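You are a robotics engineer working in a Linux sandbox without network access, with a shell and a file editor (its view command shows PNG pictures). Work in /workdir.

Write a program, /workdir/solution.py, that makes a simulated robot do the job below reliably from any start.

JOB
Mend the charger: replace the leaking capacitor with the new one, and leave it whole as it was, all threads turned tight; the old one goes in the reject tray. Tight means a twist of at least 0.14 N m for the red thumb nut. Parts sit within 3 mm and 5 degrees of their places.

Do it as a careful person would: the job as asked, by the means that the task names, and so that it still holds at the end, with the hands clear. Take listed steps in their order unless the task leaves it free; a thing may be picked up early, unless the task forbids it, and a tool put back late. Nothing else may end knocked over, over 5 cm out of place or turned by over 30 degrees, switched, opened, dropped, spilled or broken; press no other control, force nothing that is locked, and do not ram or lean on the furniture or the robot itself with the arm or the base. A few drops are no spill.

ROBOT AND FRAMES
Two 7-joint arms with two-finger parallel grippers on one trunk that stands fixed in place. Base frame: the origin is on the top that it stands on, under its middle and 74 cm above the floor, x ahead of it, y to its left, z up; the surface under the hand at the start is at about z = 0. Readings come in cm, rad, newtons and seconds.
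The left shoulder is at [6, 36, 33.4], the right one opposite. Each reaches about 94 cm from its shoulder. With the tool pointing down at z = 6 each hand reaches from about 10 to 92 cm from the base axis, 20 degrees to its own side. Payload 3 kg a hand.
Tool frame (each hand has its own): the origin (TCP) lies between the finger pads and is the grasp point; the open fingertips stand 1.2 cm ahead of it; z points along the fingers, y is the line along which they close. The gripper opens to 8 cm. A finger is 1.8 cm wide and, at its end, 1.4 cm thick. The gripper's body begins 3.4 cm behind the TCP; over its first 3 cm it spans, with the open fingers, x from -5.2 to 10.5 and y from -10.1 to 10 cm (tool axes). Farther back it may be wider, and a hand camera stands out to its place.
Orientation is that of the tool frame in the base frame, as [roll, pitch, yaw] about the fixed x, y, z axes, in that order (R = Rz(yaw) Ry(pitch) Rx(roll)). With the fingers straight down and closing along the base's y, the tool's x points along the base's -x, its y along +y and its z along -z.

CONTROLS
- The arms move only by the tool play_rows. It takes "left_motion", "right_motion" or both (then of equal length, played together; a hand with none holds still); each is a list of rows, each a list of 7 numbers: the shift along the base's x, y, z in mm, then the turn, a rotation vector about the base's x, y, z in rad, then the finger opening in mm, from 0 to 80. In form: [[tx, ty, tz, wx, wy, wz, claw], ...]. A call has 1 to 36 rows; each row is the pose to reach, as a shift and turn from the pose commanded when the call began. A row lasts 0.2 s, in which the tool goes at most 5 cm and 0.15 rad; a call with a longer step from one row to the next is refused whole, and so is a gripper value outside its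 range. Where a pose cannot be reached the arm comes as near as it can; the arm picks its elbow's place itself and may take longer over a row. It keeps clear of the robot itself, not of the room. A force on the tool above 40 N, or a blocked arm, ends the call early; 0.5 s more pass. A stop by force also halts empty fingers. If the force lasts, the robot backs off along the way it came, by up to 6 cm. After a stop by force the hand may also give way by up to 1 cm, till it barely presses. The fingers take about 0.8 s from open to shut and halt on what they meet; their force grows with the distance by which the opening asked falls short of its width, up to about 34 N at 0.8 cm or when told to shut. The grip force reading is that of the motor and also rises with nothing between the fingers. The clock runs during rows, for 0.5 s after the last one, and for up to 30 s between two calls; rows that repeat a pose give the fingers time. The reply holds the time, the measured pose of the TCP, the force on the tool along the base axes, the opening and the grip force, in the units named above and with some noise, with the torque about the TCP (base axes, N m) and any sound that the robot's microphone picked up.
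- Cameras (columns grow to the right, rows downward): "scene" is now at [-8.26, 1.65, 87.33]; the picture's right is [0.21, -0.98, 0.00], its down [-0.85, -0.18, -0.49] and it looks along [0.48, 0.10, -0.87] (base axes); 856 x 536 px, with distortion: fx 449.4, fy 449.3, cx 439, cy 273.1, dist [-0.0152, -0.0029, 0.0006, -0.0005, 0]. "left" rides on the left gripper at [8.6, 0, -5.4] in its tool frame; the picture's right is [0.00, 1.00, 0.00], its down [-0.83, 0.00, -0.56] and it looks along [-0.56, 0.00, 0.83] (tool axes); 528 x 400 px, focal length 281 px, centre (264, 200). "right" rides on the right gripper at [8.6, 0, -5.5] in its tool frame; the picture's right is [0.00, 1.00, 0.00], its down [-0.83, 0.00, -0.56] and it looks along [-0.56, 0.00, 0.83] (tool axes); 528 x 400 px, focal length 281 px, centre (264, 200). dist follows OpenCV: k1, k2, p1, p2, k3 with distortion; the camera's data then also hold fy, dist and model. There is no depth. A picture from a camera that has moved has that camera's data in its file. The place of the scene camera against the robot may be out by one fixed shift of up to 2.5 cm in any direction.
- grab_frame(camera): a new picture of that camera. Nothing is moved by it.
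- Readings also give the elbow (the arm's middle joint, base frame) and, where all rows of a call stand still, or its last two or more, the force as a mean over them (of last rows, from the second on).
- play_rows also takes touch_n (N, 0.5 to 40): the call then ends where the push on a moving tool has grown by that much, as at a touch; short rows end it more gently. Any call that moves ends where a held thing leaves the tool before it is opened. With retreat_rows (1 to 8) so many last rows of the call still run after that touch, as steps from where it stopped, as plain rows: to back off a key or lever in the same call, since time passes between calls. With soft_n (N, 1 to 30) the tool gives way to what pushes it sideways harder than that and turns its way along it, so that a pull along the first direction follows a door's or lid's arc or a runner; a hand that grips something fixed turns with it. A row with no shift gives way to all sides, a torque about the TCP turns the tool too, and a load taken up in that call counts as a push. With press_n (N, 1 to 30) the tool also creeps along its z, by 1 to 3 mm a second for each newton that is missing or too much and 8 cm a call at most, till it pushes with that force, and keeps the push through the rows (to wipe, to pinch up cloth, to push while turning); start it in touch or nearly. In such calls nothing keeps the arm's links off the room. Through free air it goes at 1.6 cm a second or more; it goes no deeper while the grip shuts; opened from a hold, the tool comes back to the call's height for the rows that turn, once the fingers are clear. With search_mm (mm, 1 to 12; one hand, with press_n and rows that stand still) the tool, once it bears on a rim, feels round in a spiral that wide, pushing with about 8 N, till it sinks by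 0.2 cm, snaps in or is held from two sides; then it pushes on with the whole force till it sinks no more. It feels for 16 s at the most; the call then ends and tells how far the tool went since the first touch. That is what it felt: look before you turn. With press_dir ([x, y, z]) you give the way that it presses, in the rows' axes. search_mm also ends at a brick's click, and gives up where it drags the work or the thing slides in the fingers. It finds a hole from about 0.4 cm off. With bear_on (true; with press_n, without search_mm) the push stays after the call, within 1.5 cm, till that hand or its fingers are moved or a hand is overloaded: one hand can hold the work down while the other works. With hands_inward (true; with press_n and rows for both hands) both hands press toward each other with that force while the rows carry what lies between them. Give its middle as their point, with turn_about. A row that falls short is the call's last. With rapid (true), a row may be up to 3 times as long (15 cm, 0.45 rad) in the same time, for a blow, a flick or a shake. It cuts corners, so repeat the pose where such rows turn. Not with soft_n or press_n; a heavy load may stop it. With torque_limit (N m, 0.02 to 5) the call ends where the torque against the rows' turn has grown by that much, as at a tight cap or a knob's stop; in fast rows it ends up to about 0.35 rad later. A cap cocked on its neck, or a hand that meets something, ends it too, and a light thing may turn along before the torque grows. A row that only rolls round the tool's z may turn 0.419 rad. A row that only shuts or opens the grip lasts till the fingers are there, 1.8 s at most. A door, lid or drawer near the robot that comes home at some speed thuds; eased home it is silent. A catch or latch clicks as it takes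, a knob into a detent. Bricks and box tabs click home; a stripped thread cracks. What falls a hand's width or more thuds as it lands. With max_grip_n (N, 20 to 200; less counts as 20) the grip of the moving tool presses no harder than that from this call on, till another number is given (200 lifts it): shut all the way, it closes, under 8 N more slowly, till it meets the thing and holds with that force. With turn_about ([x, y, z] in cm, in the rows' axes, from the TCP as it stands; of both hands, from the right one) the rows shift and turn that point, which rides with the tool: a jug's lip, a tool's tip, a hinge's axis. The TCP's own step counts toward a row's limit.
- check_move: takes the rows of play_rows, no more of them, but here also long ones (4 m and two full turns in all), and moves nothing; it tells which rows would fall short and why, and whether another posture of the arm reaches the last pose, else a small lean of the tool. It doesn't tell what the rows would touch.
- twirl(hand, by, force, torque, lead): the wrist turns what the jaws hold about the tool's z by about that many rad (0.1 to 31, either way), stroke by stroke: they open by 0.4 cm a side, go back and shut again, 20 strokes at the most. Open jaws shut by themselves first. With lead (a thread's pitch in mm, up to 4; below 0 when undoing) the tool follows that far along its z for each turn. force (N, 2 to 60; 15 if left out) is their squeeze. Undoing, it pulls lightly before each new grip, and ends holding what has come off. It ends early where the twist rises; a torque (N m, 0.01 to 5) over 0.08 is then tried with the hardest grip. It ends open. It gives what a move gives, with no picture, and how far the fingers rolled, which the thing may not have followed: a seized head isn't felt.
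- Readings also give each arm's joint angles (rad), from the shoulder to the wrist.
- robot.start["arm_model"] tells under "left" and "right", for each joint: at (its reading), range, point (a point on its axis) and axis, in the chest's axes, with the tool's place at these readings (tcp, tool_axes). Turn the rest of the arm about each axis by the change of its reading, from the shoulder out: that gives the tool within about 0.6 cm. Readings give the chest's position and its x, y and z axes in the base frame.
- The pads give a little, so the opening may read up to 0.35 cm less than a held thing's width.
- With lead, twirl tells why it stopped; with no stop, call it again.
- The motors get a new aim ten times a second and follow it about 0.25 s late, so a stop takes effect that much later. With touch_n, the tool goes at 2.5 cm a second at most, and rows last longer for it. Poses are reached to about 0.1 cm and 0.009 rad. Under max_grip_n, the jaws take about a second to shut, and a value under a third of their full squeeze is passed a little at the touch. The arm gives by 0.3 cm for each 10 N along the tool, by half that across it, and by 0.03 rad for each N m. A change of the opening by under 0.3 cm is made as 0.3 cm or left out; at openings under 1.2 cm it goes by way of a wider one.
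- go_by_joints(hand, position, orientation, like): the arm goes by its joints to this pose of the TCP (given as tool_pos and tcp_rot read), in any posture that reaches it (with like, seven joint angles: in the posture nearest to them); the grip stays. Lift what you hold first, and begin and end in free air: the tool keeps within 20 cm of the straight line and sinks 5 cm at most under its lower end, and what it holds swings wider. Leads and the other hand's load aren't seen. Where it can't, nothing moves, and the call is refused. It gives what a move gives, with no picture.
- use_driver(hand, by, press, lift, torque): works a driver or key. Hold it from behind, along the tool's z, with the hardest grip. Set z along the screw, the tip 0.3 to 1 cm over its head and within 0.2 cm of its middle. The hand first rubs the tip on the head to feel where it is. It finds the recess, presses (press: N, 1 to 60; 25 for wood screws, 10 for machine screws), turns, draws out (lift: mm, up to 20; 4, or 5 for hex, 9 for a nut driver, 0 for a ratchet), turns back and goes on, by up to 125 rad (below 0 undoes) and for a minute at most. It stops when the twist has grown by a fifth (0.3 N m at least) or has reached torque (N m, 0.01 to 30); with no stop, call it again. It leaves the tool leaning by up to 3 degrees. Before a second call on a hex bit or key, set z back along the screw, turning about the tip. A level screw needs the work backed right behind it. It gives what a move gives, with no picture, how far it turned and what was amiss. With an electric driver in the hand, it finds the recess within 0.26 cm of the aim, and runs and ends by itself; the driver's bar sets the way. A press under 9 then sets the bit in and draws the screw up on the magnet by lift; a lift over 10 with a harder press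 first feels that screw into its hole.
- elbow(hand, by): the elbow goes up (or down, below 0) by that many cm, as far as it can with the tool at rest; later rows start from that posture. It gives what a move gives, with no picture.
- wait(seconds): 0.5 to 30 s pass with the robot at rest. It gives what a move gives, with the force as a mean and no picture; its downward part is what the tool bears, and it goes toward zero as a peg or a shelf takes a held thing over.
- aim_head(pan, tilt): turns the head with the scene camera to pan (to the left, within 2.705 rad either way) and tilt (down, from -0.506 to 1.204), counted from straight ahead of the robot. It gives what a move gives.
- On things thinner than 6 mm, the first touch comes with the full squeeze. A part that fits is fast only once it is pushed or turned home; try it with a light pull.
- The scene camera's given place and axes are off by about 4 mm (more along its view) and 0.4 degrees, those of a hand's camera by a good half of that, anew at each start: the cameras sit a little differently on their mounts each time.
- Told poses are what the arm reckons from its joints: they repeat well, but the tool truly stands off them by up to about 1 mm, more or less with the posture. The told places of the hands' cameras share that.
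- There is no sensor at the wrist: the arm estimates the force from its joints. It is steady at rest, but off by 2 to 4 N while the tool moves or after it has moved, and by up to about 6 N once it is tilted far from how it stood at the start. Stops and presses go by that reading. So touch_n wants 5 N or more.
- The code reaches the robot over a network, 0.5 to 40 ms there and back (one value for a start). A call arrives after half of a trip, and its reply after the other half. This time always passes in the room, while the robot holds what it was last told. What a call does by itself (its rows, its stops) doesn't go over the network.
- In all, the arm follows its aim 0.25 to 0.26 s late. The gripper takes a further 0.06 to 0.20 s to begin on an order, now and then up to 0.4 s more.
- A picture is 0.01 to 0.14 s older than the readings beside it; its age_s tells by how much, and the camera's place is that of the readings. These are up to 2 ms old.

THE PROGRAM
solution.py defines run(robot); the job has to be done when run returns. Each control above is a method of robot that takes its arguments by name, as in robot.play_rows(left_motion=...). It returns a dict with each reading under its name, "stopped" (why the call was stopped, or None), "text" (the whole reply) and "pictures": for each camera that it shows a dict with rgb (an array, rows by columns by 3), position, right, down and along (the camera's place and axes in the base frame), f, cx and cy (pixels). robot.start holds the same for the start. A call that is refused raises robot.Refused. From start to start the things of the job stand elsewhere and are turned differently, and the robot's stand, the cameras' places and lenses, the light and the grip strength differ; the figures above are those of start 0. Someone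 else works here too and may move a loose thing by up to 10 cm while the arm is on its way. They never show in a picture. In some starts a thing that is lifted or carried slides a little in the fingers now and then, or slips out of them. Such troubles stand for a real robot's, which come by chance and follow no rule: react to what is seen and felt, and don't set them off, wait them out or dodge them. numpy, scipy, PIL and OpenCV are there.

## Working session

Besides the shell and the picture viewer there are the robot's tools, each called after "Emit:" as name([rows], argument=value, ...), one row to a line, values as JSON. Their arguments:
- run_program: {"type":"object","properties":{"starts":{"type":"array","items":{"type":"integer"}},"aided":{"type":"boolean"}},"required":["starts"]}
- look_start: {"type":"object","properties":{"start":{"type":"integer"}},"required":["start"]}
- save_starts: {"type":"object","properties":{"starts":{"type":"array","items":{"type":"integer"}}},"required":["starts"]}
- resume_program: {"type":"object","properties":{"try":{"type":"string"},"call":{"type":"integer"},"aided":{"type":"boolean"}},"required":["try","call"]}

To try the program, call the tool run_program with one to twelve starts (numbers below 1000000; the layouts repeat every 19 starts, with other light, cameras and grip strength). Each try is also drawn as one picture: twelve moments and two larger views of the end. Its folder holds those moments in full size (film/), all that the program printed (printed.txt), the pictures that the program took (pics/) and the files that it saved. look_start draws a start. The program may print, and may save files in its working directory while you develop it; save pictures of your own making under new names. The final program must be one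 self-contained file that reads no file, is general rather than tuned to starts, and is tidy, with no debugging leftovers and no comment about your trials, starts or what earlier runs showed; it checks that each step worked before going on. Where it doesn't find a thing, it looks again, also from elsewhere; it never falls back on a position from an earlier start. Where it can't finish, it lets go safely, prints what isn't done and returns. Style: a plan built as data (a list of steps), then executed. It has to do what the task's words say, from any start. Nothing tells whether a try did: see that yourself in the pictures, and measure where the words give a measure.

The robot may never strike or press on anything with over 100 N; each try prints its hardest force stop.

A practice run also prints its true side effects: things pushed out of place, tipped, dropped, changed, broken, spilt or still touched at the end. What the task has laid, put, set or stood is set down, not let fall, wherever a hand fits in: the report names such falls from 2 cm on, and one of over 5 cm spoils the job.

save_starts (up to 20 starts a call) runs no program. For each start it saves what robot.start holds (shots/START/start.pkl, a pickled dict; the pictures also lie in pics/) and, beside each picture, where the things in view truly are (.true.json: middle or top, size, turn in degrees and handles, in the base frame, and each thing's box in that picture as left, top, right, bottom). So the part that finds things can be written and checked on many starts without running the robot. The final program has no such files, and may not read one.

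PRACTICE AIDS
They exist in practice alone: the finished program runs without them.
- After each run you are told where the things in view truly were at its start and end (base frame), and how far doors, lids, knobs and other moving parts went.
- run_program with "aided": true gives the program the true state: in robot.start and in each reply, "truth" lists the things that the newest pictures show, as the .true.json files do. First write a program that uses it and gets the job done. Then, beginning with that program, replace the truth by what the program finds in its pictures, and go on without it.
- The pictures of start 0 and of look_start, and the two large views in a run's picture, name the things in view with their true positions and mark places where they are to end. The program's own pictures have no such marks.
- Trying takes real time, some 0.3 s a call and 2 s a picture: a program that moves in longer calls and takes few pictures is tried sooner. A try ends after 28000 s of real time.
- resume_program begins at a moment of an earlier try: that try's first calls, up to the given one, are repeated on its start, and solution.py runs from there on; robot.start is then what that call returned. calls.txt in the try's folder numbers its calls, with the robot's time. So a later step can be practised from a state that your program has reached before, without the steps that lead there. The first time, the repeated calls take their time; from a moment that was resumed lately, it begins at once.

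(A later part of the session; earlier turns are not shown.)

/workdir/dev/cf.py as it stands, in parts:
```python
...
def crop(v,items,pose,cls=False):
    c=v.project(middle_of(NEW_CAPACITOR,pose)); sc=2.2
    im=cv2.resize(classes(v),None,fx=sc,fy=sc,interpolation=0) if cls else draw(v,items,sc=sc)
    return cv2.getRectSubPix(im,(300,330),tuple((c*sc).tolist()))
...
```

View /tmp/cap250.png

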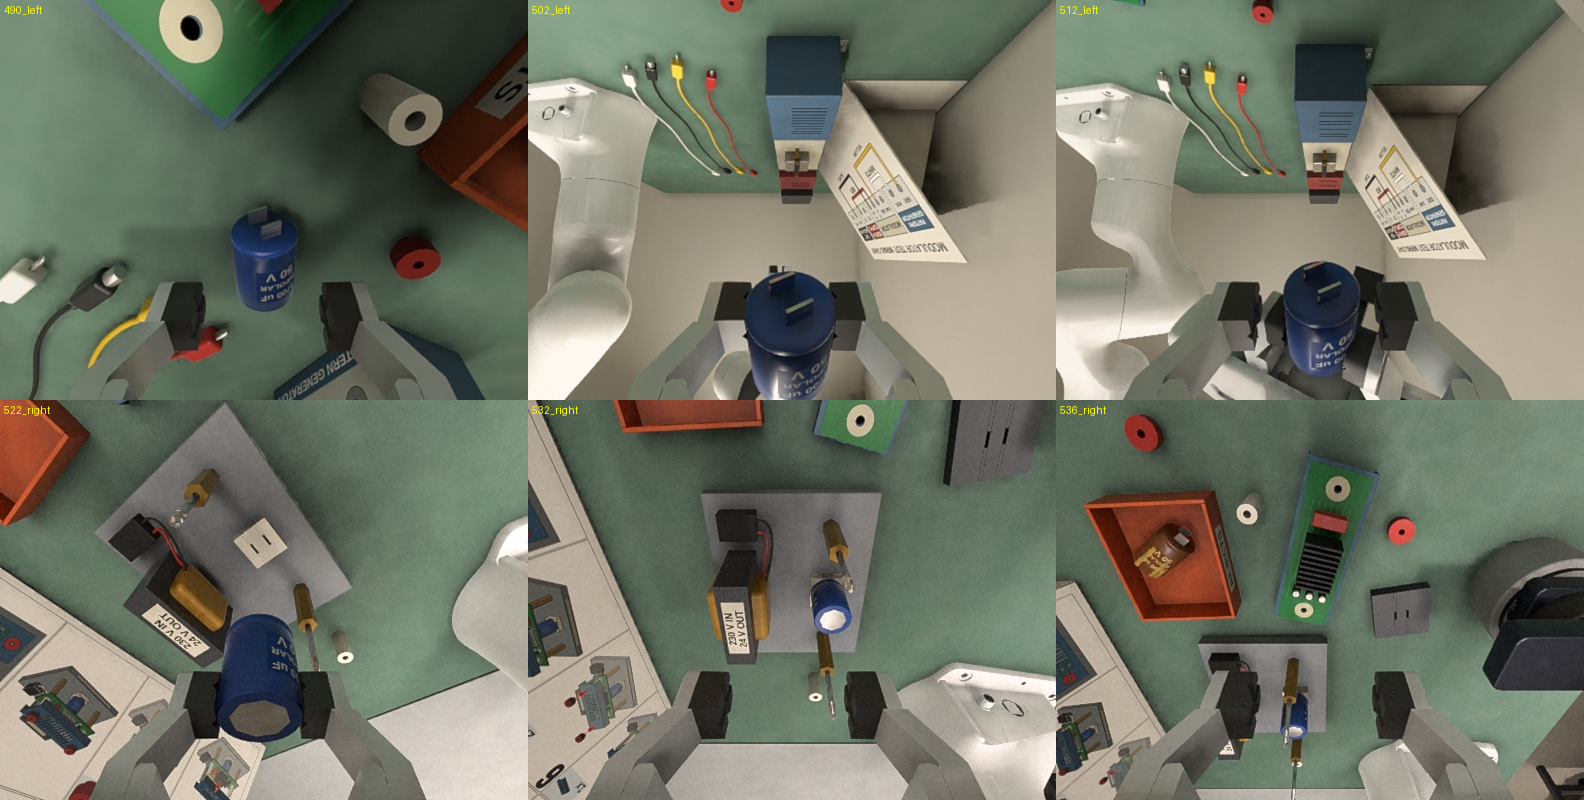

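```bash
cd /workdir; python3 - <<'E'
from PIL import Image, ImageDraw
import glob
W=Image.new('RGB',(440*4,334*3))
E=Image.new('RGB',(440*4,300*3))
for i,s in enumerate(range(248,260)):
    f=sorted(glob.glob(f'runs/082_start{s}/pics/*_right.png'))[-1]
    im=Image.open(f).convert('RGB').resize((440,334)); ImageDraw.Draw(im).text((4,4),f'{s} {f.split("/")[-1]}',fill='yellow'); W.paste(im,((i%4)*440,(i//4)*334))
    g=sorted(glob.glob(f'runs/082_start{s}/film/*.png'))[-1]
    im=Image.open(g).convert('RGB'); w,h=im.size
    im=im.crop((int(w*.3),int(h*.2),int(w*.85),int(h*.8))).resize((440,300),Image.LANCZOS); ImageDraw.Draw(im).text((4,4),str(s),fill='yellow'); E.paste(im,((i%4)*440,(i//4)*300))
W.save('/tmp/end082_hand.png'); E.save('/tmp/end082_scene.png')
E
for s in 248 249 256; do echo == $s; grep -n -iE "left the tool|thud|crack" runs/082_start$s/calls.txt | cut -c1-200 | head; done; echo; grep -il crack runs/082_start*/calls.txt; cmp solution.py runs/082_start250/solution.py && echo SAME_AS_RUN; sed -n 1780,1842p solution.py
```

```text
== 248
== 249
== 256

SAME_AS_RUN
            if "twist" in reply["text"] and rolled > 25:
                arm.settle(seated)
                if arm.wring() >= TIGHT:
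                    arm.move(raised(arm.pose, 3.0))
                    return
        raise Trouble(f"the {name} does not get tight")

    def stand_back(self):
        """Take both hands away."""
        for arm in (self.right, self.left):
            arm.retire()


# ---------------------------------------------------------------- the plan

Step = namedtuple("Step", "words action part", defaults=(None,))

PLAN = [
    Step("look over the bench", Mender.survey),
    Step("measure the right camera's mount", Mender.calibrate_right),
    Step("measure the left camera's mount", Mender.calibrate_left),
    Step("choose where to put the parts down", Mender.share_out_the_mat),
    Step("undo the first thumb nut", Mender.take_off, "first nut"),
    Step("undo the second thumb nut", Mender.take_off, "second nut"),
    Step("lift off the guard", Mender.take_off, "guard"),
    Step("lift off the first sleeve", Mender.take_off, "first sleeve"),
    Step("lift off the second sleeve", Mender.take_off, "second sleeve"),
    Step("lift off the board", Mender.take_off, "board"),
    Step("put the leaking capacitor in the reject tray", Mender.discard, "old capacitor"),
    Step("gather what has gone astray", Mender.gather),
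    Step("plug in the new capacitor", Mender.plug_in, "new capacitor"),
    Step("put the board back", Mender.put_back, "board"),
    Step("put the second sleeve back", Mender.put_back, "second sleeve"),
    Step("put the first sleeve back", Mender.put_back, "first sleeve"),
    Step("put the guard back", Mender.put_back, "guard"),
    Step("turn the second thumb nut tight", Mender.screw_on, "second nut"),
    Step("turn the first thumb nut tight", Mender.screw_on, "first nut"),
    Step("take the hands away", Mender.stand_back),
]
TRIES = 14


def carry_out(mender, step):
    """Do one step, trying again after a trouble; tell whether it is done."""
    for attempt in range(TRIES):
        try:
            if attempt:
                mender.recover()
            step.action(mender, *([step.part] if step.part else []))
            return True
        except (Trouble, ValueError, cv2.error) as trouble:
            print(f"While trying to {step.words}: {trouble}.")
    return False


def run(robot):
    mender = Mender(robot)
    for number, step in enumerate(PLAN):
        if not carry_out(mender, step):
            print("Not done: " + "; ".join(left.words for left in PLAN[number:]) + ".")
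            carry_out(mender, Step("let go", Mender.give_up))
            return
    print("The charger is mended.")
```

View /tmp/end082_hand.png

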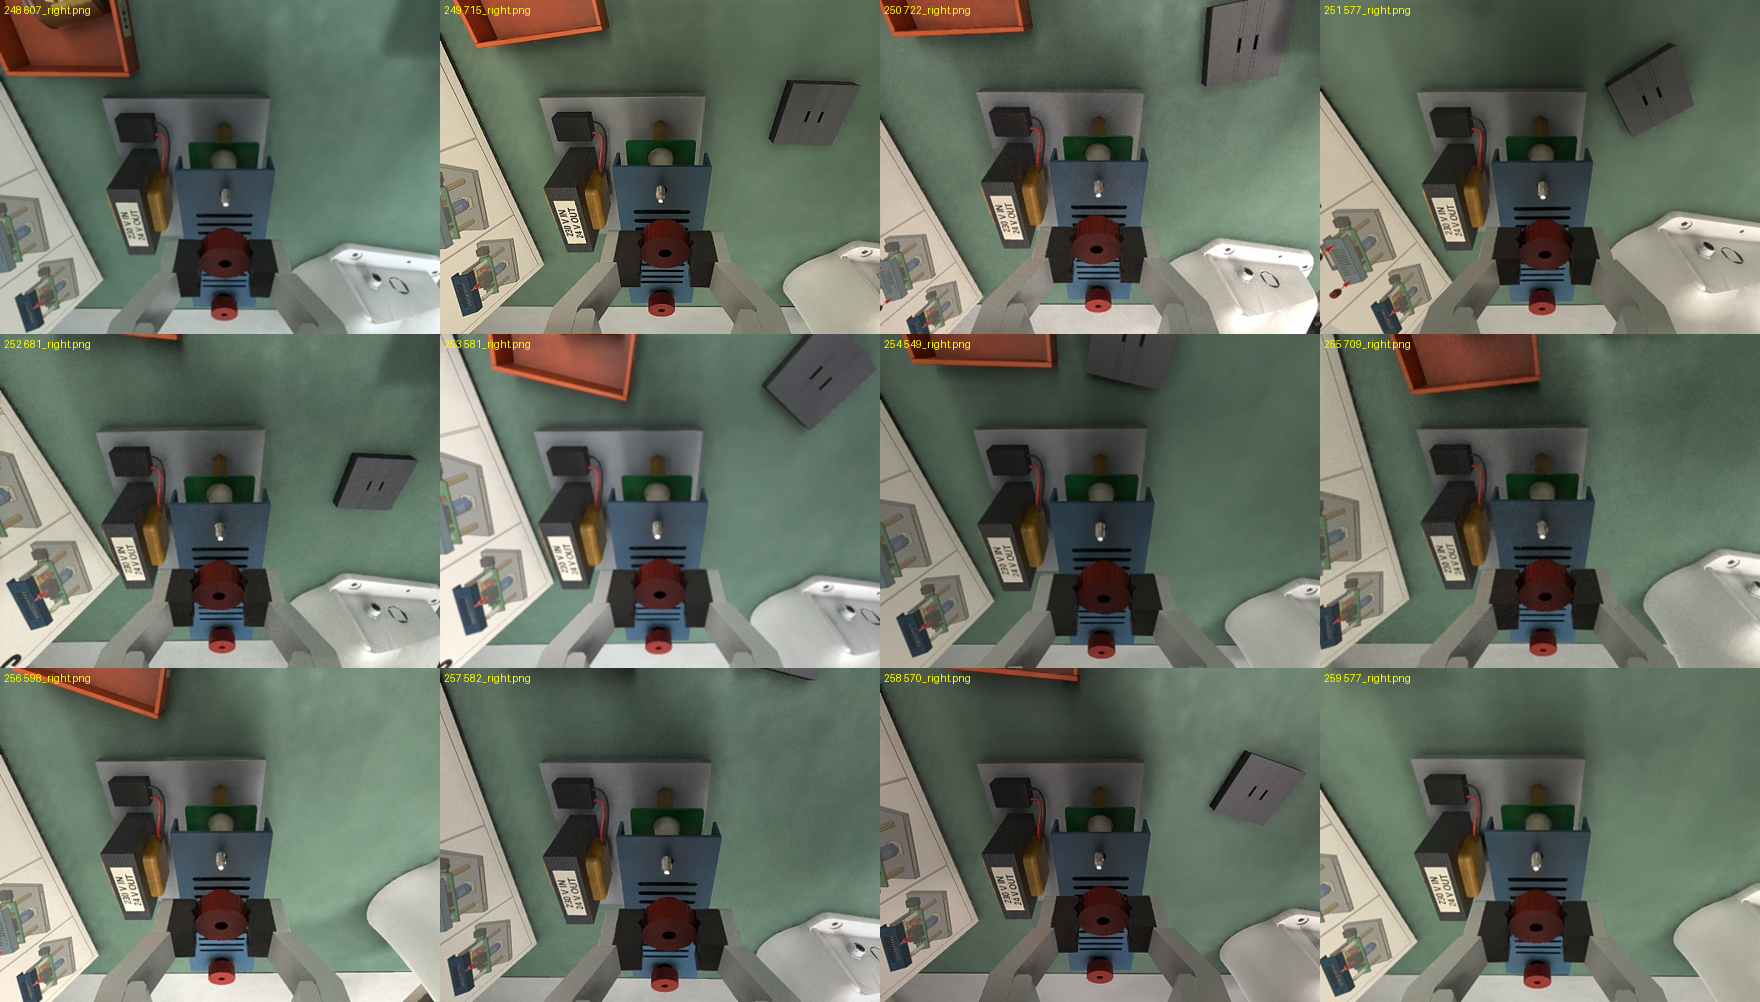

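View /tmp/end082_scene.png

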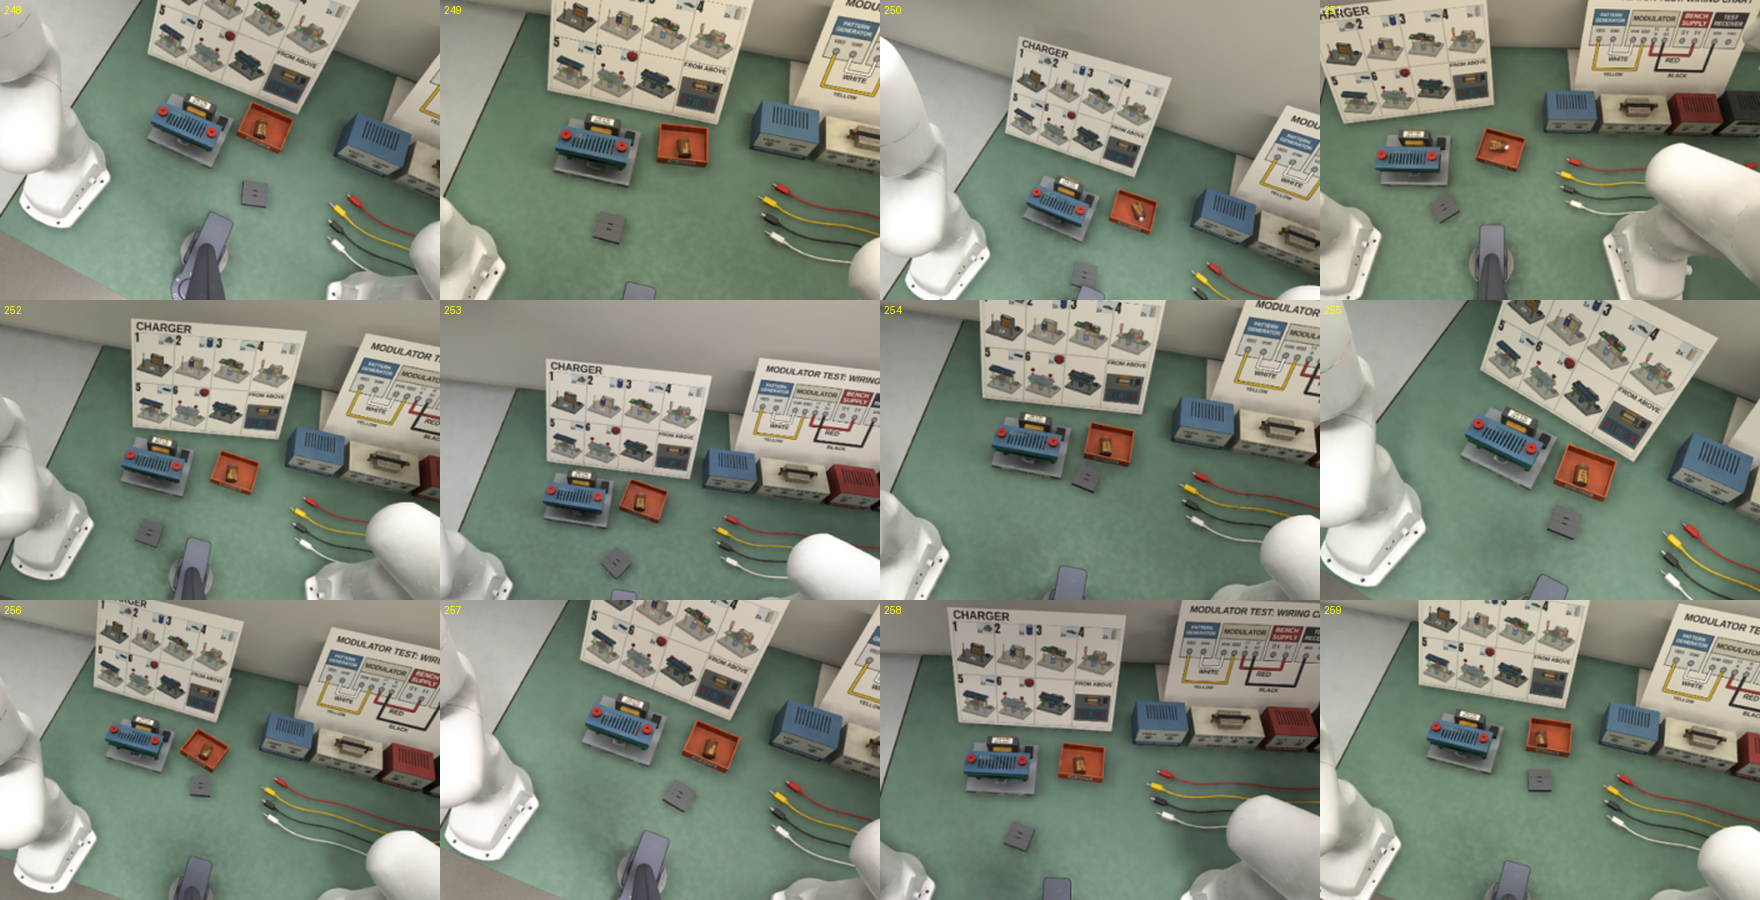

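```bash
cd /workdir; grep -H "While" runs/080_start*/printed.txt runs/082_start*/printed.txt | sed 's#runs/##;s#/printed.txt##'; echo; grep -l "The charger is mended" runs/080_start*/printed.txt runs/082_start*/printed.txt | wc -l; grep -n "^TIGHT" solution.py; cmp solution.py /tmp/clean_080.py && echo FINAL_OK
```

```text
080_start237:While trying to put the second sleeve back: the second sleeve slipped out of the fingers.
080_start238:While trying to turn the second thumb nut tight: the second nut is not where it was.
080_start239:While trying to put the leaking capacitor in the reject tray: the old capacitor slipped out of the fingers.
082_start248:While trying to put the board back: the board slipped out of the fingers.
082_start249:While trying to plug in the new capacitor: the new capacitor is not where it was.
082_start249:While trying to turn the second thumb nut tight: the second nut slipped out of the fingers.
082_start249:While trying to turn the first thumb nut tight: the first nut slipped out of the fingers.
082_start250:While trying to plug in the new capacitor: the new capacitor is not where it was.
082_start250:While trying to plug in the new capacitor: the fingers met something on their way to the new capacitor.
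082_start252:While trying to plug in the new capacitor: the blades of the new capacitor were not seen.
082_start252:While trying to plug in the new capacitor: the new capacitor is not where it was.
082_start253:While trying to plug in the new capacitor: the fingers met something on their way to the new capacitor.
082_start255:While trying to turn the second thumb nut tight: the second nut is not where it was.
082_start256:While trying to plug in the new capacitor: the new capacitor slipped out of the fingers.

24
1194:TIGHT = 0.2         # N m that a nut has to bear: 0.14, and a margin for the wrist's coarse reading
FINAL_OK
```

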